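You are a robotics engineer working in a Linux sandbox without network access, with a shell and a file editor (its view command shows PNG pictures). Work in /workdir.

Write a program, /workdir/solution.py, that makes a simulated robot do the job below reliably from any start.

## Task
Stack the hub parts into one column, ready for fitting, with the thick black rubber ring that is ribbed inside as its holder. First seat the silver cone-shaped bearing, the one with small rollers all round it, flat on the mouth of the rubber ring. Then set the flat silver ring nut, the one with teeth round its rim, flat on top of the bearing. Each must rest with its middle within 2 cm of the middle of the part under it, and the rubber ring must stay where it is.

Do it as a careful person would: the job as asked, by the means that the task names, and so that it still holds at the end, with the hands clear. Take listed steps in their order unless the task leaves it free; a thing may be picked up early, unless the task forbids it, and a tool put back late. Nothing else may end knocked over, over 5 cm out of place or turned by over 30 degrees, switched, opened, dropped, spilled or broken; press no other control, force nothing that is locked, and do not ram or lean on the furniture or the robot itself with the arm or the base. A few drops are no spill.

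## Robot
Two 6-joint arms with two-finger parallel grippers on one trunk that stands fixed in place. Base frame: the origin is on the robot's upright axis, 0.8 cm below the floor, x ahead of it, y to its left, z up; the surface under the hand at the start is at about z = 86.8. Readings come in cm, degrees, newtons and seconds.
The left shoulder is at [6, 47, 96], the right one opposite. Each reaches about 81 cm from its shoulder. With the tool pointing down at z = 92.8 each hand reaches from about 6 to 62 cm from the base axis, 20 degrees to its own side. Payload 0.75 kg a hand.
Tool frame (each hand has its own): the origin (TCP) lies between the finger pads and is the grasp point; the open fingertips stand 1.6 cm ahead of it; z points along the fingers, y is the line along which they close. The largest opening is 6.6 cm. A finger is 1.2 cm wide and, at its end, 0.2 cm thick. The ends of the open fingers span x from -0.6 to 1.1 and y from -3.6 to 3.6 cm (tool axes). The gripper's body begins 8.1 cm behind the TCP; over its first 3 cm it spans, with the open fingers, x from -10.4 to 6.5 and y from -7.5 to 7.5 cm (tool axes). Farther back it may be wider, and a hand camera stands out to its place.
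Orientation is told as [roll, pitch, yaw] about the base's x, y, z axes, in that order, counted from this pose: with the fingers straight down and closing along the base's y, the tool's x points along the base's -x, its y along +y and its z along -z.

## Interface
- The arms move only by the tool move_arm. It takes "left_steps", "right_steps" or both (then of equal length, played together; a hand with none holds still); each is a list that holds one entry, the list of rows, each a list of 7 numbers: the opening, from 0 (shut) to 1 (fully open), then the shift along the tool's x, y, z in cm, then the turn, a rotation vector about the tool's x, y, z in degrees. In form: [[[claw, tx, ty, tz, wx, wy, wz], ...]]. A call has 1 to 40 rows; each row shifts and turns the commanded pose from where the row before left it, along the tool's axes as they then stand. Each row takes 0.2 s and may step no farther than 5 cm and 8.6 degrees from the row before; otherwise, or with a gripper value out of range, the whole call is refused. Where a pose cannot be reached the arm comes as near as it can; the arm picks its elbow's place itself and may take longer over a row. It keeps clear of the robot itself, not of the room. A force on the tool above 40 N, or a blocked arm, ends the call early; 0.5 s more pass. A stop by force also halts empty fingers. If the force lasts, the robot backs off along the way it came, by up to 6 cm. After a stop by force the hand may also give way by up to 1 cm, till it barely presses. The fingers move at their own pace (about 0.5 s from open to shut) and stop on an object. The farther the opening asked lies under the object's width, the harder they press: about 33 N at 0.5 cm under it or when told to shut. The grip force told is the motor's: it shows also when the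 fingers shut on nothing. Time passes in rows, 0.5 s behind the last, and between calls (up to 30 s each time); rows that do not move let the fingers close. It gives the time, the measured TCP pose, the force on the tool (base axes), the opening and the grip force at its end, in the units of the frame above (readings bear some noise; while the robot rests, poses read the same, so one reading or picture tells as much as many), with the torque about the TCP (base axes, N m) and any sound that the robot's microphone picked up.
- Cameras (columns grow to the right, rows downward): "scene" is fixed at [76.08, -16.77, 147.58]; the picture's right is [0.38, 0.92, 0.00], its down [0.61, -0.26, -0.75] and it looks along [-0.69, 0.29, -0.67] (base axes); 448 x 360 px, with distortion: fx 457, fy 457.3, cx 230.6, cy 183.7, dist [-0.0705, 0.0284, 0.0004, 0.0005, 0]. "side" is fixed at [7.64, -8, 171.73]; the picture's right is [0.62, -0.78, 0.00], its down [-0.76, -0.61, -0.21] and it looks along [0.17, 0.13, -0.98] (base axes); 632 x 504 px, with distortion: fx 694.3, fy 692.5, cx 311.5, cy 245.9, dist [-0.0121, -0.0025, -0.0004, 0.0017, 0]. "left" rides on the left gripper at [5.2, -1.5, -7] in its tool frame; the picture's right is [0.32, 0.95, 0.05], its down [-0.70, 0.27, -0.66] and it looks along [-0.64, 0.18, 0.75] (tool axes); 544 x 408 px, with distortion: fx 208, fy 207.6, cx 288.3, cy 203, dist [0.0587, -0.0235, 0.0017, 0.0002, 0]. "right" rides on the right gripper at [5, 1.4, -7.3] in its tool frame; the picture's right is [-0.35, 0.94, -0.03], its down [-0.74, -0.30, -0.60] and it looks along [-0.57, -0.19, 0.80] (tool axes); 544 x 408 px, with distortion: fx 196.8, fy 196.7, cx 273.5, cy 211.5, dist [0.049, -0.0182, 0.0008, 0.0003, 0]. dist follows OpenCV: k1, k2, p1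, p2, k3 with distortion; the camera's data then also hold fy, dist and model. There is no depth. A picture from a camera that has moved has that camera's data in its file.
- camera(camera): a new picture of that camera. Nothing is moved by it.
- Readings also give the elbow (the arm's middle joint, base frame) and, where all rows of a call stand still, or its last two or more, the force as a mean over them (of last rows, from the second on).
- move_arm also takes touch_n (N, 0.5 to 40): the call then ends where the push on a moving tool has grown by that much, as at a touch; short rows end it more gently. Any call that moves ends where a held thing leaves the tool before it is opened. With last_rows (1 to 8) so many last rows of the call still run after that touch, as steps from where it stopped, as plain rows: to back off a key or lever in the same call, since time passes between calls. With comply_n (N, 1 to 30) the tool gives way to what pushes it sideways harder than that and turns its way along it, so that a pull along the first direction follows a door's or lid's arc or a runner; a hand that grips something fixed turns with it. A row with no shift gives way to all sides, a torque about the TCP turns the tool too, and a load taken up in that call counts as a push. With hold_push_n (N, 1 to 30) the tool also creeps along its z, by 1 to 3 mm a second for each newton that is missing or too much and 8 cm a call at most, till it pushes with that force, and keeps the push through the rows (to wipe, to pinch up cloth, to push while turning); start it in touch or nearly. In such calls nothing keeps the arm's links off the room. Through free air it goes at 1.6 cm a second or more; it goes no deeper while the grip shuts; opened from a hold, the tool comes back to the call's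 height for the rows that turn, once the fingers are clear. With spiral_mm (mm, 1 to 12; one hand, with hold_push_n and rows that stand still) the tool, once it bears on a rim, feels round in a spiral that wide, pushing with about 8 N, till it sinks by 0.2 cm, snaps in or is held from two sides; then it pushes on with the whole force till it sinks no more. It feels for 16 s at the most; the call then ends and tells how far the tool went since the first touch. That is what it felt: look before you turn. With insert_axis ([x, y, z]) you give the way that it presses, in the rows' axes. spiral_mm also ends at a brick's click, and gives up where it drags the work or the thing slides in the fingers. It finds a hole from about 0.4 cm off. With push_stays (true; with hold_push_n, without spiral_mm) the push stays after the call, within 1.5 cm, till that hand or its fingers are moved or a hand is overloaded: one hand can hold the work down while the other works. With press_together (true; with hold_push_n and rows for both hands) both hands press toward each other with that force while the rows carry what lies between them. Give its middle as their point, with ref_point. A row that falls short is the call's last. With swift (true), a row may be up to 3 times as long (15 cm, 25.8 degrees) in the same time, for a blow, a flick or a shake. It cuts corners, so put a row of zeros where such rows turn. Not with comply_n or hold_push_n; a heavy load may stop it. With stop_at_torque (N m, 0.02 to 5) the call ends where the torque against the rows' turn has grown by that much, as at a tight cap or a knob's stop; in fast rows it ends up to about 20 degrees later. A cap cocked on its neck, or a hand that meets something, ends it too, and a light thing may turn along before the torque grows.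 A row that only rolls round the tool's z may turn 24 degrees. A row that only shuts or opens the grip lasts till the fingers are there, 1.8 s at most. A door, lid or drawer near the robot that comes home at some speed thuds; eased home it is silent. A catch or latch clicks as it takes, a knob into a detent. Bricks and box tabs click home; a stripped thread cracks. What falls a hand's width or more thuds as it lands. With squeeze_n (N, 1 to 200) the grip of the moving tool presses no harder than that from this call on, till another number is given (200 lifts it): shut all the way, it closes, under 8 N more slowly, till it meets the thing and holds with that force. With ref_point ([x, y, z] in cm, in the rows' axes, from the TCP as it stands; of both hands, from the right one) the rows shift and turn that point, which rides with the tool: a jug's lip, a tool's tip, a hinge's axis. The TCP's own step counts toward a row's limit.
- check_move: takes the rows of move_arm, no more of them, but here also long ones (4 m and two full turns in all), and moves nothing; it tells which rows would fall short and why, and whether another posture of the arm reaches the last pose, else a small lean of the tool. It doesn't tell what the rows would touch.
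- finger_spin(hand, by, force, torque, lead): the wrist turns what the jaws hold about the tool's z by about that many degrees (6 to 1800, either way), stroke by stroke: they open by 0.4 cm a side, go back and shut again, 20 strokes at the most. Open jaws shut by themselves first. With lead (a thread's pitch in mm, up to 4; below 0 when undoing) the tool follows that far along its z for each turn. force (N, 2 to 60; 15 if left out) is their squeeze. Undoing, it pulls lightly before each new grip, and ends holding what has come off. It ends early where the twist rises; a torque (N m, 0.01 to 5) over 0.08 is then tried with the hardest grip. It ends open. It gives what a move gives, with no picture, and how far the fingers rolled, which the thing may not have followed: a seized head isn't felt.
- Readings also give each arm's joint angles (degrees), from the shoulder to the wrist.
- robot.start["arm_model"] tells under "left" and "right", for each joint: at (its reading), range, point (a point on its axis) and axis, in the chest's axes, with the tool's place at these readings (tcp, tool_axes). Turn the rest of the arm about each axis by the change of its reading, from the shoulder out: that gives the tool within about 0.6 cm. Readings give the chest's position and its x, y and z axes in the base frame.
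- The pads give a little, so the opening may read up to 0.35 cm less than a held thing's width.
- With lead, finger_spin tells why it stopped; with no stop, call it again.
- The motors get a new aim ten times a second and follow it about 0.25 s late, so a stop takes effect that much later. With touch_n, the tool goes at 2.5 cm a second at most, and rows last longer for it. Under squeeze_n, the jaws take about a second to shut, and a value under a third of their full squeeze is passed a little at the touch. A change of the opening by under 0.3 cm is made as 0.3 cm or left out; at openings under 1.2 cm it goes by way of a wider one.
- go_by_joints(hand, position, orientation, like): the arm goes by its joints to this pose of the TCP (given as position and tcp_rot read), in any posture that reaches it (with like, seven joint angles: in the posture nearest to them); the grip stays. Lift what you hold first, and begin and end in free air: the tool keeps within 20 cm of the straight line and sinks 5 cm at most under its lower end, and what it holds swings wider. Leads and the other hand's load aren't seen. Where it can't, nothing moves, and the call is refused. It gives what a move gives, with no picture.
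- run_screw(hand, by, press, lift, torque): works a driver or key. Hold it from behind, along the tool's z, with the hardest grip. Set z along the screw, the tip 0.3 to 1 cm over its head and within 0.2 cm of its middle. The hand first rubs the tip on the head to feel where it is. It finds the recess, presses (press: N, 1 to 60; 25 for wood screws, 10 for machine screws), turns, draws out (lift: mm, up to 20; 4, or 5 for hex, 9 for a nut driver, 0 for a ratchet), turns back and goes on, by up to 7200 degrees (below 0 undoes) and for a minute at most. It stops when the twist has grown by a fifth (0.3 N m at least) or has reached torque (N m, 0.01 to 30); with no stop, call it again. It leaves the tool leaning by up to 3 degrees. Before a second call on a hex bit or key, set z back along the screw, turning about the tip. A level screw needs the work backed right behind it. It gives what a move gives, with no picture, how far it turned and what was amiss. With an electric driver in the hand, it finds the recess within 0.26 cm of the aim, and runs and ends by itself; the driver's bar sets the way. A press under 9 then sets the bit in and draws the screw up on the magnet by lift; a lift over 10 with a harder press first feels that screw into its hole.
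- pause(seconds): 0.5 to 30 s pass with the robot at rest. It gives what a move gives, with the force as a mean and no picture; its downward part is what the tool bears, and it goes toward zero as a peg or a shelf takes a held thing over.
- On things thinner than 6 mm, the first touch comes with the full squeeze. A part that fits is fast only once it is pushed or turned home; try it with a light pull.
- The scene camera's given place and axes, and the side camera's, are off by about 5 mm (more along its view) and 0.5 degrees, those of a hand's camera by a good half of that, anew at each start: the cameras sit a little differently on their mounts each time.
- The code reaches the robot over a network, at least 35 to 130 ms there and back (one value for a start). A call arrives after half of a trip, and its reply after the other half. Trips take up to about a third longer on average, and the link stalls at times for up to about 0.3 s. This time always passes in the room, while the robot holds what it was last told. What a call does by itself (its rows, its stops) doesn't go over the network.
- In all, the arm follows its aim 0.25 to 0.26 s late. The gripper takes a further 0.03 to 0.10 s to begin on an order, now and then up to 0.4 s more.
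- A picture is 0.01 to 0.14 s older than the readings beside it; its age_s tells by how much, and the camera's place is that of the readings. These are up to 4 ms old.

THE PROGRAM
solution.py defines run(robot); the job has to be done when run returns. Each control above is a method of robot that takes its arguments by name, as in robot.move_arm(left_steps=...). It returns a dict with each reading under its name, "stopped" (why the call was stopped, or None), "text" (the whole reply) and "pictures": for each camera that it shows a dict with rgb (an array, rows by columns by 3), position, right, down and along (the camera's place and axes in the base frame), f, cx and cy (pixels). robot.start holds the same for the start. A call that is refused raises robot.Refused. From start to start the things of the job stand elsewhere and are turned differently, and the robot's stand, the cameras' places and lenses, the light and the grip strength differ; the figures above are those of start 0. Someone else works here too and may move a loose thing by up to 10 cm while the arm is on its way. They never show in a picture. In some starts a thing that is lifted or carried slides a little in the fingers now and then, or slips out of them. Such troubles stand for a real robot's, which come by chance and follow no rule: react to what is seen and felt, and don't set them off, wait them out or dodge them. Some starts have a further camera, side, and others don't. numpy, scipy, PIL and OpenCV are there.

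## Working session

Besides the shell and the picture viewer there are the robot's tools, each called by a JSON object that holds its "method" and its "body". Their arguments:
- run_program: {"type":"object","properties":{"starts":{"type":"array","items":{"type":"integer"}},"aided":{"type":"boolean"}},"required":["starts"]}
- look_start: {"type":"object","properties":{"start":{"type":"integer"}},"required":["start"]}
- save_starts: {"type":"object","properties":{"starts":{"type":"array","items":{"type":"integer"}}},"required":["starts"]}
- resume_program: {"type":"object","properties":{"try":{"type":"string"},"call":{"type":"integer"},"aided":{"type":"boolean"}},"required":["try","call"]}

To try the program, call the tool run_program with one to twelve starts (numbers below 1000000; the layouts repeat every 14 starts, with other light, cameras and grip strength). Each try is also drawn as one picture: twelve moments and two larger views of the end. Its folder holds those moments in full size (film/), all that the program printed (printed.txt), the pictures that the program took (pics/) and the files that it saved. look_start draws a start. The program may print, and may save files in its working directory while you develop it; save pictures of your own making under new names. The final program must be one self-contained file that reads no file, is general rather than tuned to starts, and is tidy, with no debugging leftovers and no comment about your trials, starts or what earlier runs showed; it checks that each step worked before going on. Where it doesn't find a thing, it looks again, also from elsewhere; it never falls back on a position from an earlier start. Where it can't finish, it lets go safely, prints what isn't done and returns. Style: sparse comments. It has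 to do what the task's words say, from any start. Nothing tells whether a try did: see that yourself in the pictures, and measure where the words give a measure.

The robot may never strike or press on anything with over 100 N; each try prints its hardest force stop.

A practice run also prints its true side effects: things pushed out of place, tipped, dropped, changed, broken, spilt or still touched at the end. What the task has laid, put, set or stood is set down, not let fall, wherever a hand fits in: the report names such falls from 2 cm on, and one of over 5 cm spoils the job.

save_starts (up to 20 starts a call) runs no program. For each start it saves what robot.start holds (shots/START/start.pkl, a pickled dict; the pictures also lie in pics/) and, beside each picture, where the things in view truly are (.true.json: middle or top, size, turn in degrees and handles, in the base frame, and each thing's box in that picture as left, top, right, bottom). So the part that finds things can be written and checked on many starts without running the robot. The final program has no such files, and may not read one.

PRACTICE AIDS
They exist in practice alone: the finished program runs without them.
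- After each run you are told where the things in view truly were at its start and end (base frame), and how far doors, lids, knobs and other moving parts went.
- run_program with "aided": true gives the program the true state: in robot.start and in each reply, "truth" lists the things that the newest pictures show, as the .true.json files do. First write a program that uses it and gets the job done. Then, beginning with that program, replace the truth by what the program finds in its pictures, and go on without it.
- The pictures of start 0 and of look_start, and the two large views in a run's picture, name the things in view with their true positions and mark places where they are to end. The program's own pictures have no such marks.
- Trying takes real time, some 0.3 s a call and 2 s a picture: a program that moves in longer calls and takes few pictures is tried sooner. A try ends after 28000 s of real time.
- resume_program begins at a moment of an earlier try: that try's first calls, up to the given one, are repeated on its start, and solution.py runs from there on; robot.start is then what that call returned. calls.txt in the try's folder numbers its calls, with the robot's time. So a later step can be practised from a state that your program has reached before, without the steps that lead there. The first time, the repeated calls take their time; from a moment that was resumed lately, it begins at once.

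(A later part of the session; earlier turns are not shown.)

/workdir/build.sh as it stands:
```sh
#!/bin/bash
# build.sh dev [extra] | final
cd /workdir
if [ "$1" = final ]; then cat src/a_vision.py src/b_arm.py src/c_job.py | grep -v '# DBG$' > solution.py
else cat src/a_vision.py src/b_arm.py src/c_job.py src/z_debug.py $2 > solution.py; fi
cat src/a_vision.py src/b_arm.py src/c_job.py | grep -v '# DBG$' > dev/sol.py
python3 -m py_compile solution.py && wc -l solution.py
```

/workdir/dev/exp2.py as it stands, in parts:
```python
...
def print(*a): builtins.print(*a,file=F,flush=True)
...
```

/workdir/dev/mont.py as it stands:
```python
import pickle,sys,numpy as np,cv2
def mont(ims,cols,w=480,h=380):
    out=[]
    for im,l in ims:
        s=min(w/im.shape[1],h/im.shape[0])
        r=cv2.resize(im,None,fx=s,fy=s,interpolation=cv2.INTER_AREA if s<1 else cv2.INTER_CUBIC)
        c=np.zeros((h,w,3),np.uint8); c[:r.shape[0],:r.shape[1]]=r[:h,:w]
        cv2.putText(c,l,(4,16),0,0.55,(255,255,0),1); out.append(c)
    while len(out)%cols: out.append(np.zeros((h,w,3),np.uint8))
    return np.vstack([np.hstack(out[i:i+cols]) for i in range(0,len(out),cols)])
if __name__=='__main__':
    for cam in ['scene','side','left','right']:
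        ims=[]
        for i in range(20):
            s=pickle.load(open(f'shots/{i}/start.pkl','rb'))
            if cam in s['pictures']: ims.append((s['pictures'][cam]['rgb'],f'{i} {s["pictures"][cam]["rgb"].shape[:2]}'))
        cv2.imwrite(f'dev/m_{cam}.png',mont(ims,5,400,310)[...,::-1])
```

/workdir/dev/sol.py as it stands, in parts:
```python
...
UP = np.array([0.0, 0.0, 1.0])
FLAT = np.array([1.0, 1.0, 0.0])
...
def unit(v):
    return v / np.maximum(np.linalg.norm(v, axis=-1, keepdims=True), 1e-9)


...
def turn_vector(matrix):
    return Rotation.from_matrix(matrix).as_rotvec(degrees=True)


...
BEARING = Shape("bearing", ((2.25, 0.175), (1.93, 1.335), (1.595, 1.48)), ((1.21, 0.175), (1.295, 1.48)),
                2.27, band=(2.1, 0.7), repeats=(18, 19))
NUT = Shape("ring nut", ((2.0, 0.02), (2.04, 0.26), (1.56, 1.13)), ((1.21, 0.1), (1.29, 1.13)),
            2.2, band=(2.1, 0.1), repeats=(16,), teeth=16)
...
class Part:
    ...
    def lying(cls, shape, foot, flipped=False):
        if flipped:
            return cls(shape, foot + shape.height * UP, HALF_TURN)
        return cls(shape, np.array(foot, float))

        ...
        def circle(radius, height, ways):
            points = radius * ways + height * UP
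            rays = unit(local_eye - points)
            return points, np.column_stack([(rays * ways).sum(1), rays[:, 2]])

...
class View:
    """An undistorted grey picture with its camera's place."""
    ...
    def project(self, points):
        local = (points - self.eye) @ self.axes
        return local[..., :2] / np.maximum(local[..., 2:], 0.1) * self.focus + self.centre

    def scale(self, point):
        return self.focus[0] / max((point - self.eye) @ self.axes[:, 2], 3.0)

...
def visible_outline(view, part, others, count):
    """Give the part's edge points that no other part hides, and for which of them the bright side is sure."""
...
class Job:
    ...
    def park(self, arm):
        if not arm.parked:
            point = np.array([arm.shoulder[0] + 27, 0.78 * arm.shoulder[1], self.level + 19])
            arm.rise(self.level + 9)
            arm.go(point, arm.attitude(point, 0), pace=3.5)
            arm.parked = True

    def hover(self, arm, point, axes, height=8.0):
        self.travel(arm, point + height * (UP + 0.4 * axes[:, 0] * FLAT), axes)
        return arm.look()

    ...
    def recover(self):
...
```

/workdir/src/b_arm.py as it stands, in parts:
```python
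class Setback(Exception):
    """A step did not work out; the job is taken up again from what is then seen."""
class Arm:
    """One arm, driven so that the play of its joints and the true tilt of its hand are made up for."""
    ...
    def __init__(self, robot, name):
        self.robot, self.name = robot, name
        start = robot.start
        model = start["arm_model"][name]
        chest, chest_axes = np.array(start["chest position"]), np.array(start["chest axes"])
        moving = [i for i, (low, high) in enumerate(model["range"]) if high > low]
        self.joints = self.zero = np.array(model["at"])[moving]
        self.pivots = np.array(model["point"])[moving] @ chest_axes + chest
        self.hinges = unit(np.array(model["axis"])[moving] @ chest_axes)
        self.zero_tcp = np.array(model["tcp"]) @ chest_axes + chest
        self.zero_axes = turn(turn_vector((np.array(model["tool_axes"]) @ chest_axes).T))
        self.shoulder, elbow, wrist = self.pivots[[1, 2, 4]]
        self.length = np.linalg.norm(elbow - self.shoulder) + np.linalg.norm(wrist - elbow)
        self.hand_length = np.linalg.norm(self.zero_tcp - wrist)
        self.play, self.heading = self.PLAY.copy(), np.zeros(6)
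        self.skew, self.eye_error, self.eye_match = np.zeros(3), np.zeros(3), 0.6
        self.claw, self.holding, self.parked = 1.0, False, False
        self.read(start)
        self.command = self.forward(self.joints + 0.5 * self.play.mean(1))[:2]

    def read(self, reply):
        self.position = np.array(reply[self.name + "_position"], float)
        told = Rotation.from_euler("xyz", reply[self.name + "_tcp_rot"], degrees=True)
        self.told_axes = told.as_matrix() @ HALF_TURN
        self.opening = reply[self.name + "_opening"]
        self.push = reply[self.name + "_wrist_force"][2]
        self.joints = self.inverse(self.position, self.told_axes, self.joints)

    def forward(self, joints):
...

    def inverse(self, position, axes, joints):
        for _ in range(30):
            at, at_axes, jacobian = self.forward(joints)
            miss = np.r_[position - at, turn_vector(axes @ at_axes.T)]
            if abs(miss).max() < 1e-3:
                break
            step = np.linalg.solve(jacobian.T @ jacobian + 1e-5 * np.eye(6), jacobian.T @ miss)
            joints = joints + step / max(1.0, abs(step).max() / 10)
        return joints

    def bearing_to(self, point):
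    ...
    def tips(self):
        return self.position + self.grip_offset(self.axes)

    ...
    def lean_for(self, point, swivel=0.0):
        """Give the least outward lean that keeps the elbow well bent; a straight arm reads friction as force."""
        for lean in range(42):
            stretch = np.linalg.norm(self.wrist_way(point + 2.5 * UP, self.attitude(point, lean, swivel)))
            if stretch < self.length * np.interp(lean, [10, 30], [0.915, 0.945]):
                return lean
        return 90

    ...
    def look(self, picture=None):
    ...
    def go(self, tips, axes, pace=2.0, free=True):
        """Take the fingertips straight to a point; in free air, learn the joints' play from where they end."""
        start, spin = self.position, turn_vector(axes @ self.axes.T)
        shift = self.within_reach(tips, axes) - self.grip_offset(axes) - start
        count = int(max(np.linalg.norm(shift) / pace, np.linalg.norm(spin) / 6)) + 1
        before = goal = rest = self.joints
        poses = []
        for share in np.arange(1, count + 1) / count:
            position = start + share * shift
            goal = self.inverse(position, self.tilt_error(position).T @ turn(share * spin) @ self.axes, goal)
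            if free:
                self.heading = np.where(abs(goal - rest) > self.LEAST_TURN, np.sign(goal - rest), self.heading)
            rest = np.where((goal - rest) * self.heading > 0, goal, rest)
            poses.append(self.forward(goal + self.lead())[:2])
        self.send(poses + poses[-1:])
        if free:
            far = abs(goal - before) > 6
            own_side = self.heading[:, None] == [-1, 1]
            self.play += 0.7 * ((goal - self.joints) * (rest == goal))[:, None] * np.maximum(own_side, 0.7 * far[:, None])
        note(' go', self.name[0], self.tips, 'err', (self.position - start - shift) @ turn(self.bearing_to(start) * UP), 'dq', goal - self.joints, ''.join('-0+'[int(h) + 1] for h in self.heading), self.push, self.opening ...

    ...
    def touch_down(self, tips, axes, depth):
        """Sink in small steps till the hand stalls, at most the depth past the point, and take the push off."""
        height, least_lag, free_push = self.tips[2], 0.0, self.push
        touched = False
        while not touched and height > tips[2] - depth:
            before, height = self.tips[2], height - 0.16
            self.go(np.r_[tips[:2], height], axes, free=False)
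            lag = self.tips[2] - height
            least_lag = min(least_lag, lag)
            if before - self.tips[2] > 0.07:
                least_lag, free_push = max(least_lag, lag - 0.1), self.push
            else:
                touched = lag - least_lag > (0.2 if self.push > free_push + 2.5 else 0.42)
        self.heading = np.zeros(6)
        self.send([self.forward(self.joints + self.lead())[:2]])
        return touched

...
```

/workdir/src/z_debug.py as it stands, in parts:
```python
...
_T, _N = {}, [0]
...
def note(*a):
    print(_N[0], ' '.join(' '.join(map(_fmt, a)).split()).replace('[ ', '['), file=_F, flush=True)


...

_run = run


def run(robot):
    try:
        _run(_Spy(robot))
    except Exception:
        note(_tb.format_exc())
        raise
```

```bash
cd /workdir && python3 - <<'E'
p='src/b_arm.py'; s=open(p).read()
s=s.replace('''        moving = [i for i, (low, high) in enumerate(model["range"]) if high > low]
        self.joints = self.zero = np.array(model["at"])[moving]
        self.pivots = np.array(model["point"])[moving] @ chest_axes + chest
        self.hinges = unit(np.array(model["axis"])[moving] @ chest_axes)
''','''        self.moving = [i for i, (low, high) in enumerate(model["range"]) if high > low]
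        self.zero, self.limits = np.array(model["at"])[self.moving], np.array(model["range"])[self.moving].T
        self.pivots = np.array(model["point"])[self.moving] @ chest_axes + chest
        self.hinges = unit(np.array(model["axis"])[self.moving] @ chest_axes)
''')
s=s.replace('''        self.joints = self.inverse(self.position, self.told_axes, self.joints)
''','''        self.joints = np.array(reply[self.name + "_joint angles"], float)[self.moving]
        finer = self.inverse(self.position, self.told_axes, self.joints)
        if finer is not None:
            self.joints = finer
''')
s=s.replace('''    def inverse(self, position, axes, joints):
        for _ in range(30):
            at, at_axes, jacobian = self.forward(joints)
            miss = np.r_[position - at, turn_vector(axes @ at_axes.T)]
            if abs(miss).max() < 1e-3:
                break
            step = np.linalg.solve(jacobian.T @ jacobian + 1e-5 * np.eye(6), jacobian.T @ miss)
            joints = joints + step / max(1.0, abs(step).max() / 10)
        return joints
''','''    def inverse(self, position, axes, near):
        """Give the joint angles for a pose, or None if there are none close to the given ones."""
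        joints = near
        for _ in range(30):
            at, at_axes, jacobian = self.forward(joints)
            miss = np.r_[position - at, turn_vector(axes @ at_axes.T)]
            if abs(miss).max() < 1e-3:
                return joints if abs(joints - near).max() < 30 else None
            step = np.linalg.solve(jacobian.T @ jacobian + 1e-5 * np.eye(6), jacobian.T @ miss)
            joints = joints + step / max(1.0, abs(step).max() / 10)
        return None
''')
s=s.replace('''@ self.axes, goal)
            if free:''','''@ self.axes, goal)
            if goal is None or abs(goal - np.clip(goal, *self.limits)).max() > 2:
                raise Setback(f"the {self.name} arm cannot go there")
            if free:''')
s=s.replace('''        if free:
            far =''','''        if np.linalg.norm(self.position - start - shift) > 3:
            raise Setback(f"the {self.name} arm fell short")
        if free:
            far =''')
s=s.replace("if before - self.tips[2] > 0.07:","if before - self.tips[2] > 0.125:")
open(p,'w').write(s)

p='src/z_debug.py'; s=open(p).read()
s=s.replace('''_run = run
''','''_run = run
_LOG = []
_look = Arm.look


def _logged_look(arm, picture=None):
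    import sys
    picture = picture or arm.robot.camera(camera=arm.name)["pictures"][arm.name]
    view = _look(arm, picture)
    f, tags = sys._getframe(1), []
    while f and len(tags) < 3:
        tags.append(f.f_code.co_name); f = f.f_back
    pic = dict(picture); pic['rgb'] = cv2.imencode('.png', np.asarray(picture['rgb'], np.uint8))[1]
    job = _JOB[0]
    _LOG.append(dict(n=_N[0], tags=tags, arm=arm.name, pic=pic, eye=view.eye, vaxes=view.axes, clear=cv2.imencode('.png', view.clear)[1],
                     p=arm.position, R=arm.axes, opening=arm.opening, holding=arm.holding,
                     truth={k.name: v for k, v in _T.items()}, stack=[(q.shape.name, q.face, q.axes) for q in job.stack]))
    return view


Arm.look = _logged_look
_JOB = []
_init = Job.__init__


def _logged_init(job, robot):
    _JOB.append(job)
    _init(job, robot)


Job.__init__ = _logged_init
''')
s=s.replace('''        note(_tb.format_exc())
        raise''','''        note(_tb.format_exc())
        raise
    finally:
        _pickle.dump(_LOG[:90], open('log.pkl', 'wb'))''')
open(p,'w').write(s)
E
cat > dev/collect.py <<'E'


def _inspect(self):
    arm = self.last_arm
    top = self.stack[-1].top
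    shape = (BEARING, NUT)[len(self.stack) - 1]
    self.stack.append(Part.lying(shape, top))
    axes = arm.axes
    arm.look()
    arm.go(top + 5 * UP, axes); arm.look()
    self.hover(arm, top, axes, 7.0)
    arm.go(top + 4 * UP + 5 * unit(axes[:, 0] * FLAT), axes); arm.look()


_sd = Job.set_down
def _set_down(self, arm, held, spot=None):
    self.last_arm = arm
    _sd(self, arm, held, spot)
Job.set_down = _set_down
Job.inspect_stack = _inspect
Job.EASY_LEAN = 26

def _work(self):
    pictures = self.robot.start["pictures"]
    self.views = [View(pictures[name]) for name in self.fixed] + [arm.look(pictures[arm.name]) for arm in self.arms]
    for _ in range(6):
        try:
            self.step()
        except Setback as setback:
            print("Setback:", setback)
            note('SETBACK', setback)
            self.misses += 1
            self.recover()
        if len(self.stack) == 3:
            break
    for arm in self.arms:
        self.park(arm)
Job.work = _work
E
./build.sh dev dev/collect.py
cat > dev/t1.py <<'E'
import sys,pickle; sys.path.insert(0,'dev')
from sol import *
class R: pass
r=R(); r.start=pickle.load(open('shots/0/start.pkl','rb'))
print([k for k in r.start])
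a=Arm(r,'left'); print(a.limits, a.command[0]-a.position)
print([(d,a.lean_for(np.array([6+d*0.7071,47-d*0.7071,86.5])),a.lean_for(np.array([6+d*0.7071,47-d*0.7071,91]))) for d in range(50,80,2)])
E
python3 dev/t1.py
```

```text
999 solution.py
['stopped', 'text', 'time', 'left_position', 'left_tcp_rot', 'left_wrist_force', 'left_torque', 'left_opening', 'left_gripper_force', 'left_joint angles', 'left_elbow', 'right_position', 'right_tcp_rot', 'right_wrist_force', 'right_torque', 'right_opening', 'right_gripper_force', 'right_joint angles', 'right_elbow', 'chest position', 'chest axes', 'pictures', 'arm_model']
[[-175. -104.    2. -175. -105. -175.]
 [ 175.   70.  178.  175.  126.  175.]] [ 0.00744626 -0.00932918  0.34124645]
[(50, 0, 0), (52, 0, 2), (54, 3, 7), (56, 9, 12), (58, 13, 16), (60, 18, 21), (62, 22, 25), (64, 26, 29), (66, 31, 34), (68, 36, 39), (70, 90, 90), (72, 90, 90), (74, 90, 90), (76, 90, 90), (78, 90, 90)]
```

{"method": "run_program", "body": {"starts": [1,2,3,4,5,6], "aided": true}}

```text
start 1: the program ran to its end; ended at 593 s after 437 calls; force stops 0; side effects: none; picture: runs/008_start1/film.png
truly, at the start (base frame, cm): taper roller bearing middle [50.0, 18.8, 87.2], turned -65.0 degrees; ribbed rubber ring middle [36.1, 4.2, 87.8], turned 60.0 degrees; toothed ring nut middle [53.8, -10.3, 87.0], turned 132.0 degrees; rusty stud hook middle [62.3, 11.6, 87.6], turned -108.0 degrees; push-fit air connector middle [65.3, -15.2, 87.8], turned 166.0 degrees; rusty mounting plate middle [65.4, -8.8, 87.1], turned -58.0 degrees; long guard bracket middle [65.4, 7.6, 87.3], turned -145.0 degrees; adjustable link rod middle [67.7, 3.9, 87.4], turned 130.0 degrees; stepped clamp middle [68.8, 20.0, 87.1], turned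 10.0 degrees; parts scale tare button middle [59.0, 44.4, 88.4], slid to -0.0 (shut 0.0, open 0.2); grey mounting plate middle [73.4, -3.6, 87.3], turned 63.0 degrees; air tube middle [72.7, -22.8, 87.0]; bolt gauge block middle [59.3, -44.3, 88.9], turned -91.0 degrees
truly, at the end (base frame, cm): taper roller bearing middle [35.6, 4.9, 90.0], turned -87.0 degrees; ribbed rubber ring middle [36.1, 4.2, 87.8], turned 60.0 degrees; toothed ring nut middle [53.8, -10.3, 87.0], turned 132.0 degrees; parts scale tare button middle [59.0, 44.4, 88.4], slid to -0.0 (shut 0.0, open 0.2); bolt gauge block middle [59.3, -44.3, 88.9], turned -91.0 degrees; eight millimetre washer middle [59.1, -53.7, 86.9], turned -101.0 degrees; sorting tray middle [59.1, -57.8, 88.2], turned -89.0 degrees; six by twenty hex bolt middle [68.2, -41.3, 87.2], turned 102.0 degrees; parts scale middle [67.5, 50.1, 87.3], turned -89.0 degrees; rusty stud hook middle [62.3, 11.6, 87.6], turned -108.0 degrees; six by twenty hex bolt middle [70.9, -41.2, 87.2], turned -79.0 degrees; sorting tray middle [70.3, -44.5, 88.2], turned -93.0 degrees; push-fit air connector middle [65.3, -15.2, 87.8], turned 166.0 degrees; stepped clamp middle [68.8, 20.0, 87.1], turned 10.0 degrees; eight millimetre washer middle [61.8, -61.8, 86.9], turned -101.0 degrees; eight millimetre nut middle [67.8, -54.0, 87.2], turned -91.0 degrees
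truly, parts that move: parts scale tare button slides from 0 (shut) to 2 (open) mm: -0 at the start, -0 to -0 on the way, -0 at the end
Setback: the rubber ring is no longer where it was
Setback: the bearing is nowhere to be seen
Setback: the bearing is nowhere to be seen
Setback: the bearing is nowhere to be seen
Setback: the bearing is nowhere to be seen
Setback: the bearing is nowhere to be seen

start 2: the program ran to its end; ended at 95 s after 107 calls; force stops 0; side effects: none; picture: runs/008_start2/film.png
truly, at the start (base frame, cm): taper roller bearing middle [40.1, 15.7, 87.6], turned -34.0 degrees; ribbed rubber ring middle [41.5, 3.4, 88.3], turned 47.0 degrees; toothed ring nut middle [41.6, -7.4, 87.4], turned 126.0 degrees; rusty stud hook middle [61.7, 19.1, 88.0], turned -113.0 degrees; push-fit air connector middle [64.6, -12.2, 88.2], turned 170.0 degrees; rusty mounting plate middle [64.2, -5.7, 87.5], turned -54.0 degrees; long guard bracket middle [62.9, 10.6, 87.8], turned -140.0 degrees; bolt gauge block middle [59.6, -40.1, 89.4], turned -92.0 degrees; stepped clamp middle [68.8, 29.7, 87.5], turned -11.0 degrees; adjustable link rod middle [65.5, 7.1, 87.9], turned 134.0 degrees; air tube middle [72.6, -19.1, 87.4]; slide clip middle [72.3, 20.2, 87.4], turned -142.0 degrees; rod end middle [70.4, 12.0, 87.6], turned 134.0 degrees; parts scale middle [61.7, 53.2, 87.8], turned -85.0 degrees
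truly, at the end (base frame, cm): taper roller bearing middle [41.5, 3.4, 90.4], turned -49.0 degrees; ribbed rubber ring middle [41.5, 3.4, 88.3], turned 47.0 degrees; toothed ring nut middle [41.7, 3.8, 91.7], turned 133.0 degrees; bolt gauge block middle [59.6, -40.1, 89.4], turned -92.0 degrees; parts scale middle [61.7, 53.2, 87.8], turned -85.0 degrees; rusty stud hook middle [61.7, 19.1, 88.0], turned -113.0 degrees; sorting tray middle [61.8, -55.0, 88.6], turned -85.0 degrees; stepped clamp middle [68.8, 29.7, 87.5], turned -11.0 degrees; sorting tray middle [71.9, -40.9, 88.6], turned -89.0 degrees; six by twenty hex bolt middle [72.2, -37.6, 87.7], turned -75.0 degrees; push-fit air connector middle [64.6, -12.2, 88.2], turned 170.0 degrees

start 3: the program ran to its end; ended at 102 s after 105 calls; force stops 0; side effects: none; picture: runs/008_start3/film.png
truly, at the start (base frame, cm): taper roller bearing middle [38.5, 14.7, 87.3], turned 11.0 degrees; ribbed rubber ring middle [37.1, 1.9, 88.0], turned 80.0 degrees; toothed ring nut middle [52.9, -5.4, 87.1], turned 82.0 degrees; push-fit air connector middle [65.1, -14.7, 87.9], turned 166.0 degrees; rusty mounting plate middle [65.2, -8.2, 87.2], turned -58.0 degrees; long guard bracket middle [63.2, 7.8, 87.5], turned -142.0 degrees; bolt gauge block middle [54.6, -41.4, 89.1], turned -92.0 degrees; adjustable link rod middle [67.5, 4.4, 87.6], turned 130.0 degrees; rusty stud hook middle [67.0, 15.3, 87.7], turned -159.0 degrees; parts scale tare button middle [58.8, 45.0, 88.5], slid to -0.0 (shut 0.0, open 0.2); air tube middle [72.5, -22.3, 87.1]; grey mounting plate middle [73.7, -0.3, 87.4], turned 56.0 degrees; stepped clamp middle [70.1, 22.6, 87.2], turned 30.0 degrees
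truly, at the end (base frame, cm): taper roller bearing middle [37.1, 1.9, 90.1], turned 0.0 degrees; ribbed rubber ring middle [37.1, 1.9, 88.0], turned 80.0 degrees; toothed ring nut middle [37.0, 2.6, 91.4], turned 99.0 degrees; bolt gauge block middle [54.6, -41.4, 89.1], turned -92.0 degrees; parts scale tare button middle [58.8, 45.0, 88.5], slid to -0.0 (shut 0.0, open 0.2); sorting tray middle [58.9, -57.2, 88.3], turned -89.0 degrees; parts scale middle [67.3, 50.6, 87.5], turned -89.0 degrees; sorting tray middle [70.1, -43.9, 88.3], turned -93.0 degrees; six by twenty hex bolt middle [70.7, -40.7, 87.4], turned -79.0 degrees; push-fit air connector middle [65.1, -14.7, 87.9], turned 166.0 degrees; stepped clamp middle [70.1, 22.6, 87.2], turned 30.0 degrees
truly, parts that move: parts scale tare button slides from 0 (shut) to 2 (open) mm: -0 at the start, -0 to -0 on the way, -0 at the end

start 4: the program ran to its end; ended at 438 s after 346 calls; force stops 0; side effects: none; picture: runs/008_start4/film.png
truly, at the start (base frame, cm): taper roller bearing middle [47.6, 17.1, 86.3], turned 30.0 degrees; ribbed rubber ring middle [35.7, -1.1, 86.9], turned 40.0 degrees; toothed ring nut middle [45.5, -17.9, 86.1], turned -9.0 degrees; scouring pad middle [35.3, 73.5, 86.0]; grease brush middle [35.9, 88.5, 86.4], turned -6.0 degrees; grease tin middle [51.3, 74.4, 87.5], turned -90.0 degrees; spray bottle middle [57.4, 89.4, 99.0], turned -70.0 degrees; cleaner timer dial middle [66.8, 62.4, 91.8], turned to 0.0 degrees (shut 0.0, open 180.0); cleaner power switch middle [67.8, 73.9, 91.5], turned to -9.0 degrees (shut -9.0, open 9.0); cleaner start button middle [68.0, 68.8, 91.3], slid to -0.0 (shut 0.0, open 0.2); parts scale tare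 button middle [52.8, 40.1, 87.4], slid to -0.0 (shut 0.0, open 0.2); vice jaw middle [26.7, 109.5, 91.8], slid to 0.0 (shut 0.0, open 8.0); parts scale middle [61.2, 45.9, 86.4], turned -88.0 degrees; push-fit air connector middle [59.9, -19.5, 86.9], turned 166.0 degrees; rusty mounting plate middle [59.9, -13.0, 86.1], turned -57.0 degrees; cleaner lid middle [77.1, 67.3, 103.1], turned to -0.0 degrees (shut 0.0, open 105.0)
truly, at the end (base frame, cm): taper roller bearing middle [35.9, -1.4, 89.0], turned 8.0 degrees; ribbed rubber ring middle [35.7, -1.1, 86.9], turned 40.0 degrees; toothed ring nut middle [36.6, -1.7, 90.4], turned 10.0 degrees; parts scale tare button middle [52.8, 40.1, 87.4], slid to -0.0 (shut 0.0, open 0.2); bolt gauge block middle [54.3, -48.6, 88.0], turned -90.0 degrees; parts scale middle [61.2, 45.9, 86.4], turned -88.0 degrees; six by twenty hex bolt middle [63.2, -45.6, 86.3], turned 102.0 degrees; push-fit air connector middle [59.9, -19.5, 86.9], turned 166.0 degrees; sorting tray middle [54.3, -62.1, 87.3], turned -88.0 degrees; six by twenty hex bolt middle [65.9, -45.4, 86.3], turned -78.0 degrees; sorting tray middle [65.3, -48.7, 87.3], turned -92.0 degrees; air tube middle [67.4, -27.0, 86.1]; six by twenty hex bolt middle [68.2, -45.5, 86.3], turned 93.0 degrees; stepped clamp middle [63.7, 19.2, 86.1], turned 59.0 degrees; rusty mounting plate middle [59.9, -13.0, 86.1], turned -57.0 degrees; scouring pad middle [35.3, 73.5, 86.0]
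truly, parts that move: cleaner timer dial turns from 0 (shut) to 180 (open) degrees: 0 at the start, 0 to 0 on the way, 0 at the end; cleaner power switch turns from -9 (shut) to 9 (open) degrees: -9 at the start, -9 to -9 on the way, -9 at the end; cleaner start button slides from 0 (shut) to 2 (open) mm: -0 at the start, -0 to -0 on the way, -0 at the end; parts scale tare button slides from 0 (shut) to 2 (open) mm: -0 at the start, -0 to -0 on the way, -0 at the end; vice jaw slides from 0 (shut) to 80 (open) mm: 0 at the start, 0 to 0 on the way, 0 at the end; cleaner lid turns from 0 (shut) to 105 (open) degrees: -0 at the start, -0 to -0 on the way, -0 at the end
Setback: the rubber ring is no longer where it was
Setback: the ring nut is nowhere to be seen
Setback: the ring nut is nowhere to be seen
Setback: the right arm cannot go there
Setback: the left arm cannot go there

start 5: the program ran to its end; ended at 112 s after 120 calls; force stops 0; side effects: none; picture: runs/008_start5/film.png
truly, at the start (base frame, cm): taper roller bearing middle [47.2, 19.6, 85.8], turned 53.0 degrees; ribbed rubber ring middle [39.5, 4.7, 86.5], turned -91.0 degrees; toothed ring nut middle [37.3, -10.1, 85.6], turned -88.0 degrees; rusty mounting plate middle [61.6, -10.3, 85.7], turned -59.0 degrees; push-fit air connector middle [61.4, -16.8, 86.4], turned 164.0 degrees; parts scale tare button middle [56.2, 44.6, 87.0], slid to -0.0 (shut 0.0, open 0.2); rusty stud hook middle [60.4, 8.0, 86.2], turned -80.0 degrees; stepped clamp middle [66.6, 20.1, 85.7], turned 28.0 degrees; adjustable link rod middle [64.2, 2.3, 86.1], turned 129.0 degrees; long guard bracket middle [62.0, 6.0, 86.0], turned -146.0 degrees; grey mounting plate middle [69.4,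 -2.8, 85.9], turned 44.0 degrees; channel bracket middle [73.2, 27.1, 86.9], turned 70.0 degrees; slide clip middle [72.3, 14.7, 85.6], turned -148.0 degrees; rod end middle [69.6, 6.6, 85.8], turned 129.0 degrees; air tube middle [68.6, -24.5, 85.6]; parts scale middle [65.4, 49.0, 86.0], turned -97.0 degrees
truly, at the end (base frame, cm): taper roller bearing middle [39.7, 4.6, 88.6], turned 34.0 degrees; ribbed rubber ring middle [39.5, 4.7, 86.5], turned -91.0 degrees; toothed ring nut middle [39.6, 4.9, 89.9], turned -80.0 degrees; bolt gauge block middle [54.8, -45.7, 87.6], turned -92.0 degrees; parts scale tare button middle [56.2, 44.6, 87.0], slid to -0.0 (shut 0.0, open 0.2); sorting tray middle [54.2, -59.1, 86.8], turned -90.0 degrees; six by twenty hex bolt middle [66.4, -42.9, 85.9], turned -80.0 degrees; sorting tray middle [65.8, -46.1, 86.8], turned -94.0 degrees; push-fit air connector middle [61.4, -16.8, 86.4], turned 164.0 degrees; parts scale middle [65.4, 49.0, 86.0], turned -97.0 degrees; six by twenty hex bolt middle [68.7, -43.0, 85.9], turned 91.0 degrees; air tube middle [68.6, -24.5, 85.6]; stepped clamp middle [66.6, 20.1, 85.7], turned 28.0 degrees; rusty mounting plate middle [61.6, -10.3, 85.7], turned -59.0 degrees; sorting tray middle [65.2, -59.6, 86.8], turned -92.0 degrees; rusty stud hook middle [60.4, 8.0, 86.2], turned -80.0 degrees
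truly, parts that move: parts scale tare button slides from 0 (shut) to 2 (open) mm: -0 at the start, -0 to -0 on the way, -0 at the end

start 6: the program ran to its end; ended at 99 s after 110 calls; force stops 0; side effects: none; picture: runs/008_start6/film.png
truly, at the start (base frame, cm): taper roller bearing middle [38.6, 28.6, 87.5], turned 72.0 degrees; ribbed rubber ring middle [38.0, 13.8, 88.1], turned 153.0 degrees; toothed ring nut middle [47.4, 8.9, 87.3], turned 88.0 degrees; rusty mounting plate middle [61.1, -1.9, 87.4], turned -55.0 degrees; push-fit air connector middle [61.4, -8.4, 88.1], turned 169.0 degrees; adjustable link rod middle [62.6, 10.8, 87.7], turned 133.0 degrees; long guard bracket middle [60.1, 14.3, 87.6], turned -141.0 degrees; rusty stud hook middle [57.4, 21.7, 87.9], turned -119.0 degrees; stepped clamp middle [61.5, 30.0, 87.4], turned -1.0 degrees; grey mounting plate middle [69.6, 7.0, 87.6], turned 71.0 degrees; rod end middle [67.6, 15.6, 87.5], turned 133.0 degrees
truly, at the end (base frame, cm): taper roller bearing middle [38.0, 13.8, 90.3], turned 53.0 degrees; ribbed rubber ring middle [38.0, 13.8, 88.1], turned 153.0 degrees; toothed ring nut middle [38.3, 13.6, 91.6], turned 87.0 degrees; parts scale tare button middle [50.2, 51.1, 88.7], slid to -0.0 (shut 0.0, open 0.2); bolt gauge block middle [57.2, -37.8, 89.2], turned -87.0 degrees; sorting tray middle [57.8, -51.3, 88.5], turned -85.0 degrees; rusty stud hook middle [57.4, 21.7, 87.9], turned -119.0 degrees; stepped clamp middle [61.5, 30.0, 87.4], turned -1.0 degrees; parts scale middle [59.2, 55.9, 87.6], turned -95.0 degrees; sorting tray middle [68.2, -37.3, 88.5], turned -89.0 degrees; six by twenty hex bolt middle [68.6, -34.0, 87.5],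 turned -75.0 degrees; long guard bracket middle [60.1, 14.3, 87.6], turned -141.0 degrees; channel bracket middle [70.4, 37.8, 88.6], turned 88.0 degrees; six by twenty hex bolt middle [70.9, -34.0, 87.5], turned 95.0 degrees; axle bolt middle [60.9, -63.6, 89.7], turned -87.0 degrees; sorting tray middle [68.8, -50.8, 88.5], turned -87.0 degrees
truly, parts that move: parts scale tare button slides from 0 (shut) to 2 (open) mm: -0 at the start, -0 to -0 on the way, -0 at the end
```

```bash
cd /workdir && cat > dev/s.sh <<'E'
#!/bin/bash
# short log
for d in "$@"; do echo "== $d"; grep -E 'PICK|touched|gripped|in hand| ring <|SET|set at|!!|INSPECT|Error' $d/out.txt | sed -E 's/<(rubber ring|ring nut|bearing) \[[^]]*\]/</; s/ skew.*//' | cut -c1-130 | head -${N:-60}; done
E
chmod +x dev/s.sh; dev/s.sh runs/008_start{1,4}
cat > dev/lp.py <<'E'
import sys,pickle,cv2,numpy as np
sys.path.insert(0,'/workdir/dev')
from mont import mont
import sol
from sol import *
def load(d):
    L=pickle.load(open(d+'/log.pkl','rb'))
    for e in L:
        e['dir']=d
        e['pic']['rgb']=cv2.imdecode(e['pic']['rgb'],1)
    return L
def view(e):
    v=View(e['pic']); v.eye,v.axes=e['eye'],e['vaxes']; v.clear=cv2.imdecode(e['clear'],0); return v
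def crop(e,centre,half=5.0,size=320,parts=()):
    v=view(e); c=v.project(centre); s=v.scale(centre)*half
    k=size/(2*s)
    M=np.array([[k,0,size/2-k*c[0]],[0,k,size/2-k*c[1]]])
    g=cv2.warpAffine(v.grey,M,(size,size),flags=cv2.INTER_CUBIC)
    im=np.dstack([np.clip(255*(np.maximum(g,0)/260)**0.7,0,255).astype(np.uint8)]*3)
    for i,p in enumerate(parts):
        pts=visible_outline(v,p,[q for q in parts if q is not p],48)[0]
        for q in v.project(pts)@M[:,:2].T+M[:,2]:
            cv2.circle(im,(int(q[0]*8),int(q[1]*8)),8,[(0,255,0),(0,0,255),(255,128,0)][i%3],-1,shift=3)
    return im
if __name__=='__main__':
    ims=[]
    for a in sys.argv[1:]:
        d,ns=a.split(':'); L=load(d)
        for e in L:
            if str(e['n']) in ns.split(',') or e['tags'][0] in ns.split(','):
                c=e['stack'][0][1]+3.5*UP if e['stack'] else e['p']
                if e['tags'][0] in('pick','follow'): c=e['p']-1.5*UP
                ims.append((crop(e,c),f"{d[-7:]} {e['n']} {e['tags'][0]}"))
    cv2.imwrite('/workdir/dev/p.png',mont(ims,min(len(ims),5),320,320))
E
python3 dev/lp.py runs/008_start1:set_down runs/008_start4:set_down runs/008_start2:set_down,_inspect
```

```text
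== runs/008_start1
5 PICK left < tilt [0. 0.] sc 0.98 d [-0.22 1.25 0.1 ] t0> 0 0
20 touched [-0.01 0.11 0. ] -0.12
21 gripped 4.42
23 in hand < tilt [0.1 -0.3] sc 0.92 d [-0.25 0.72 0.23] t1> tool [0.5 0.01 1.62] [0.47 -0.39]
23 SET [35.47 6.08 88.79] -0.4688789168678056 -0.4688789168678056
28 in hand < tilt [-0.3 -0.5] sc 0.68 d [0.07 1.15 0.3 ] t1> tool [0.48 -0. 1.61] [0.28 -0.5 ]
28 ring < tilt [0. 0.] sc 0.34 d [0.7 1. -0.4] t0>
28 SETBACK the rubber ring is no longer where it was
111 SETBACK the bearing is nowhere to be seen
186 SETBACK the bearing is nowhere to be seen
269 SETBACK the bearing is nowhere to be seen
354 SETBACK the bearing is nowhere to be seen
431 SETBACK the bearing is nowhere to be seen
== runs/008_start4
14 PICK left < tilt [0. -0.] sc 0.96 d [-0.23 0.23 0.18] t0> 9 0
31 touched [0.02 0.17 -0. ] -0.14
32 gripped 4.51
34 in hand < tilt [0.5 -0.5] sc 0.92 d [-0.23 0.17 0.06] t1> tool [0.64 0. 1.64] [-8.53 0.17]
34 SET [35.35 -0.47 87.35] 8.558787690877685 8.558787690877685
39 in hand < tilt [0.4 0.1] sc 0.83 d [-0.12 0.3 -0. ] t1> tool [0.64 0.01 1.6 ] [-8.5 0.1]
39 ring < tilt [-0. -0.] sc 1.00 d [0.05 0.13 -0.19] t0>
41 in hand < tilt [-0.3 0. ] sc 0.92 d [-0.09 0.23 -0.06] t1> tool [0.59 0.04 1.66] [-8.38 0.12]
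41 ring < tilt [-0. 0.] sc 1.00 d [0.06 0.11 -0.22] t0>
43 in hand < tilt [-0.2 -0.3] sc 0.89 d [-0.12 0.25 -0.03] t1> tool [0.64 -0.01 1.65] [-8.49 0.01]
43 ring < tilt [-0. -0.] sc 1.00 d [0.04 0.13 -0.24] t0>
51 set at [0.03 -0.16 0.03]
70 PICK right < tilt [-0. -0.] sc 0.93 d [-0.79 0.71 0.38] t0> 8 0
85 touched [0. -0.08 -0. ] -0.12
86 gripped 4.18
88 in hand < tilt [-0. -0.2] sc 0.92 d [-0.4 0.51 0.65] t0> tool [0.62 0.04 1.6 ] [-7.36 0.2 ]
88 SET [35.74 -0.97 89.54] 7.3792892329700095 7.3792892329700095
93 in hand < tilt [-0.7 0.4] sc 0.88 d [-0.75 0.81 0.68] t1> tool [0.62 0.02 1.59] [-7.4 0.67]
93 ring < tilt [-0. -0.] sc 0.29 d [-0.44 1.02 0.73] t0>
93 SETBACK the rubber ring is no longer where it was
174 SETBACK the ring nut is nowhere to be seen
250 SETBACK the ring nut is nowhere to be seen
325 SETBACK the right arm cannot go there
340 SETBACK the left arm cannot go there
```

View /workdir/dev/p.png

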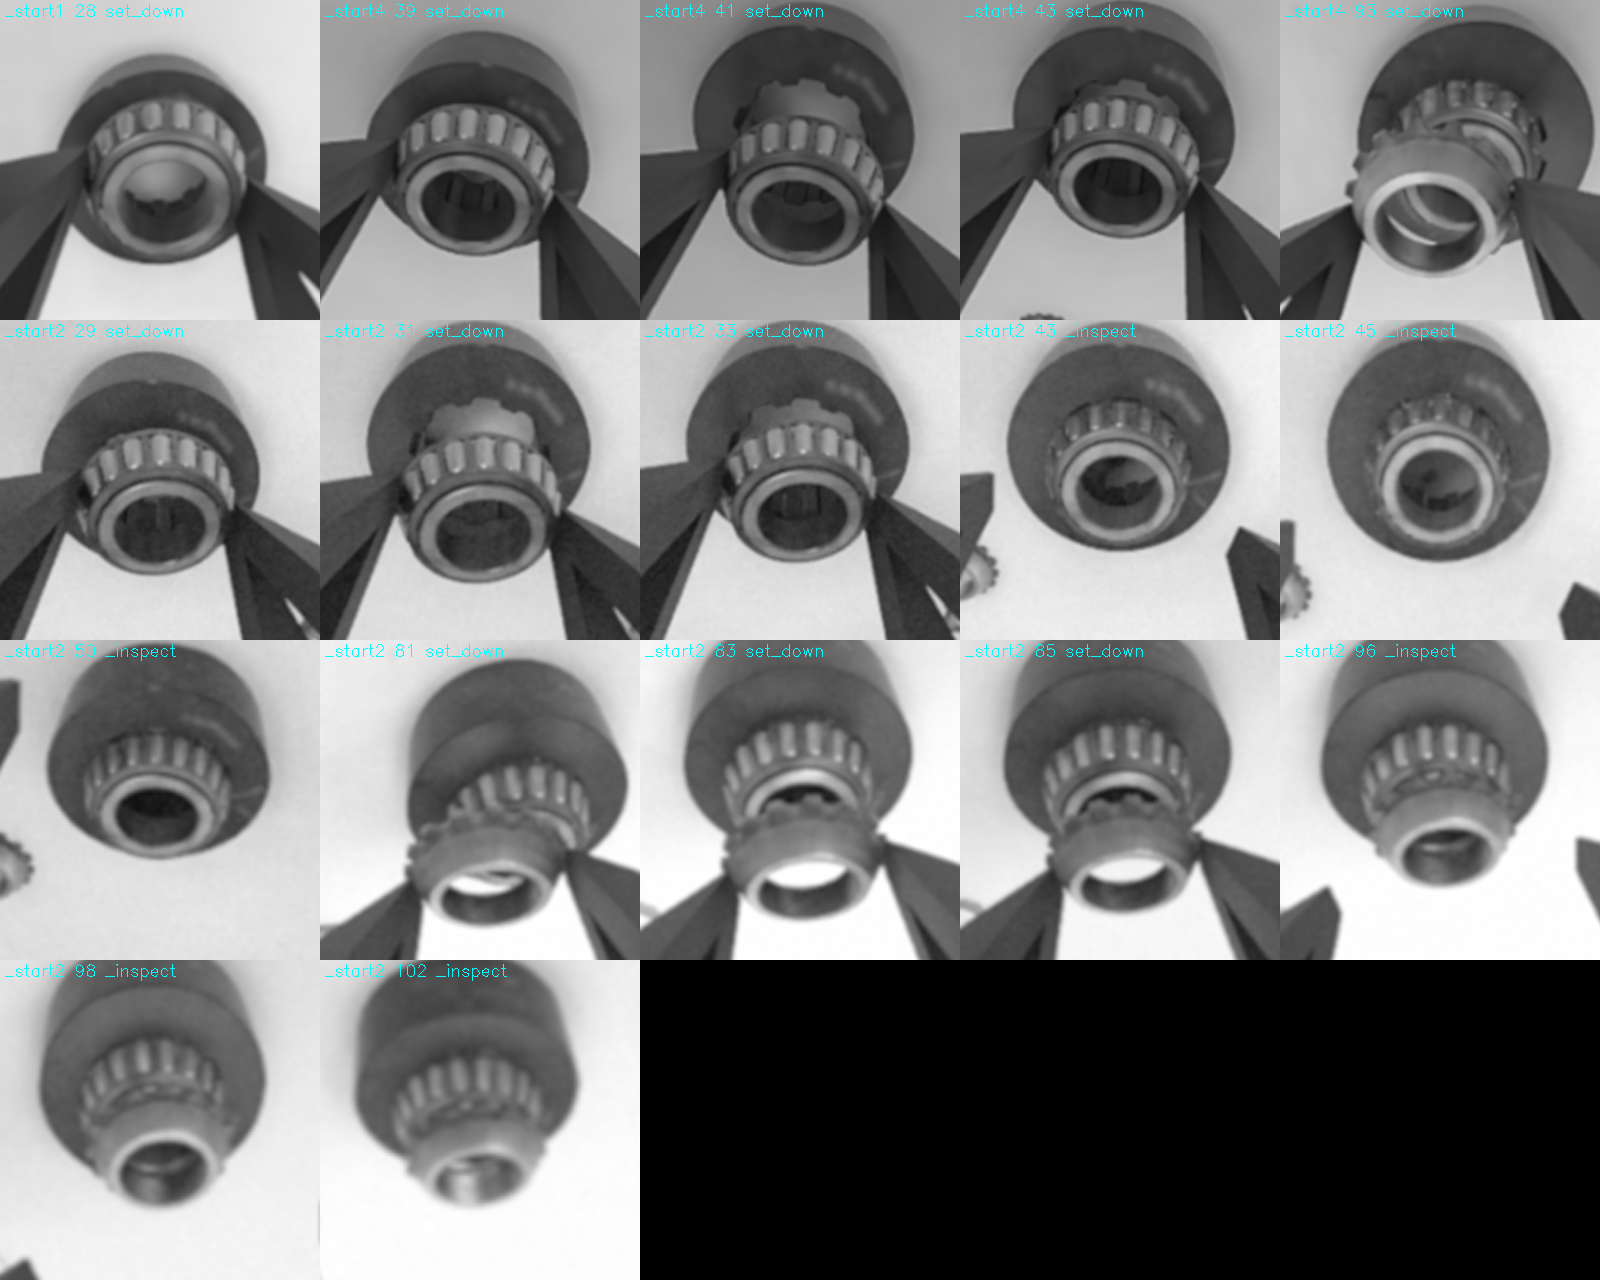

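```bash
cd /workdir && dev/s.sh runs/008_start{2,3} | grep -v -E 'gripped|touched'; sed -n '/^85 ring/,/set at/p' runs/008_start2/out.txt | cut -c1-130
```

```text
== runs/008_start2
5 PICK left < tilt [0. -0.] sc 0.98 d [-0.28 -0.19 0.11] t0> 9 0
24 in hand < tilt [4.1 3.4] sc 0.98 d [-0.26 -0.18 -0.06] t6> tool [0.41 -0.03 1.9 ] [-9.01 5.17]
24 SET [40.82 3.77 88.96] 9.08540454671006 9.08540454671006
29 in hand < tilt [4.1 3.1] sc 0.83 d [-0.31 -0.19 -0.2 ] t6> tool [0.44 -0.03 1.9 ] [-8.87 5.14]
29 ring < tilt [-0. -0.] sc 1.00 d [-0.24 -0.28 -0.36] t0>
31 in hand < tilt [3.9 3.3] sc 0.87 d [-0.29 -0.3 -0.19] t6> tool [0.38 -0.02 1.93] [-8.66 5.1 ]
31 ring < tilt [-0. -0.] sc 1.00 d [-0.25 -0.27 -0.35] t0>
33 in hand < tilt [3.6 3.3] sc 0.88 d [-0.33 -0.28 -0.23] t6> tool [0.41 -0.04 1.95] [-8.72 4.87]
33 ring < tilt [-0. -0.] sc 1.00 d [-0.27 -0.27 -0.36] t0>
39 set at [-0.04 -0.03 0.04]
58 PICK right < tilt [0. 0.] sc 0.89 d [-0.5 0.6 0.25] t0> 23 0
78 in hand < tilt [0.1 0.2] sc 0.96 d [-0.64 0.88 0.65] t1> tool [0.89 -0.01 1.79] [-22.18 0.22]
78 SET [41.23 3.13 90.82] 22.77412478169953 22.77412478169953
81 in hand < tilt [-0.4 -0.2] sc 0.84 d [-0.72 0.86 0.69] t0> tool [0.93 0.02 1.73] [-21.84 0.29]
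81 ring < tilt [-0. 0.] sc 0.94 d [-0.54 1.12 0.46] t0>
83 in hand < tilt [-0. 0.3] sc 0.80 d [-0.79 0.9 0.76] t0> tool [0.94 0.05 1.66] [-22.31 0.19]
83 ring < tilt [0. -0.] sc 1.00 d [-0.63 1.09 0.45] t0>
85 in hand < tilt [2.1 2.8] sc 0.78 d [-0.87 0.9 0.85] t0> tool [1.01 0.08 1.55] [-25.43 -0.27]
85 ring < tilt [0. 0.] sc 1.00 d [-0.66 1.11 0.44] t0>
92 set at [0. 0.12 0.16]
== runs/008_start3
5 PICK left < tilt [-0. 0.] sc 0.95 d [-0.59 -0.79 0.17] t0> 10 0
23 in hand < tilt [-0.3 0.5] sc 0.97 d [-0.48 -0.76 0.25] t0> tool [0.75 0.03 1.79] [-9.57 0.09]
23 SET [36.82 0.63 89.27] 9.617436086525622 9.617436086525622
28 in hand < tilt [-0.1 0.4] sc 0.88 d [-0.68 -0.94 0.18] t1> tool [0.72 0.01 1.86] [-9.19 0.08]
28 ring < tilt [-6.5 7. ] sc 0.52 d [-0.35 -1.12 0.06] t0>
30 in hand < tilt [0.3 -0.1] sc 0.92 d [-0.72 -0.94 0.23] t1> tool [0.78 0.01 1.83] [-9.76 0.28]
30 ring < tilt [-6.5 7. ] sc 0.61 d [-0.37 -1.12 0.01] t0>
32 in hand < tilt [0.1 -0. ] sc 0.91 d [-0.65 -0.98 0.25] t1> tool [0.78 0.01 1.83] [-9.62 0.07]
32 ring < tilt [-6.5 7. ] sc 0.56 d [-0.38 -1.14 0.01] t0>
37 set at [-0.12 0.01 0.09]
56 PICK right < tilt [-0. -0.] sc 0.92 d [-0.53 -0.06 0.2 ] t0> 23 0
74 in hand < tilt [0.6 0.1] sc 0.96 d [-0.27 -0.05 0.09] t1> tool [0.88 -0. 1.69] [-21.94 -0.09]
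74 SET [36.56 0.94 90.87] 22.516509208286184 22.516509208286184
79 in hand < tilt [0.2 -0.1] sc 0.91 d [-0.33 -0.08 0.18] t0> tool [0.91 0.02 1.62] [-22.01 -0.14]
79 ring < tilt [-6.5 7. ] sc 0.57 d [-0.24 0.27 -0.18] t0>
81 in hand < tilt [-0.3 -0.2] sc 0.95 d [-0.34 -0. 0.06] t0> tool [0.88 0. 1.65] [-21.68 0.16]
81 ring < tilt [-6.5 7. ] sc 0.53 d [-0.23 0.24 -0.22] t0>
83 in hand < tilt [-0.6 0.1] sc 0.84 d [-0.36 -0.09 0.1 ] t0> tool [0.9 -0. 1.67] [-21.7 0.23]
83 ring < tilt [-6.5 7. ] sc 0.52 d [-0.2 0.24 -0.26] t0>
89 set at [-0.1 0.2 0.22]
85 ring <rubber ring [40.84 4.51 87.34] tilt [0. 0.] sc 1.00 d [-0.66 1.11 0.44] t0>
86 go r [40.98 4.76 92.34] err [0.07 0.11 0.09] dq [-0.07 0.16 -0.22 -0.13 0.46 0.15] +++--+ 6.3 4.12
87 go r [40.98 4.75 92.12] err [0.05 0.11 -0.06] dq [-0.06 0. -0.18 -0.14 0.37 0.15] +++--+ 2.0 4.12
88 go r [40.96 4.69 92.05] err [-0.01 0.09 0.03] dq [-0.04 0.11 -0.17 -0.15 0.15 0.17] +++--+ 5.9 4.12
89 go r [40.96 4.71 91.9 ] err [0. 0.1 0.04] dq [-0.09 0.07 -0.08 -0. 0.1 0.05] +++--+ 7.1 4.12
90 go r [41. 4.75 91.87] err [0.06 0.09 0.17] dq [-0.08 0.12 0.03 -0.01 0.15 0.06] +++--+ 8.5 4.12
91 go r [41.05 4.78 91.81] err [0.11 0.08 0.27] dq [-0.07 0.18 0.05 -0.01 0.27 0.08] +++--+ 11.9 4.14
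92 set at [0. 0.12 0.16]
```

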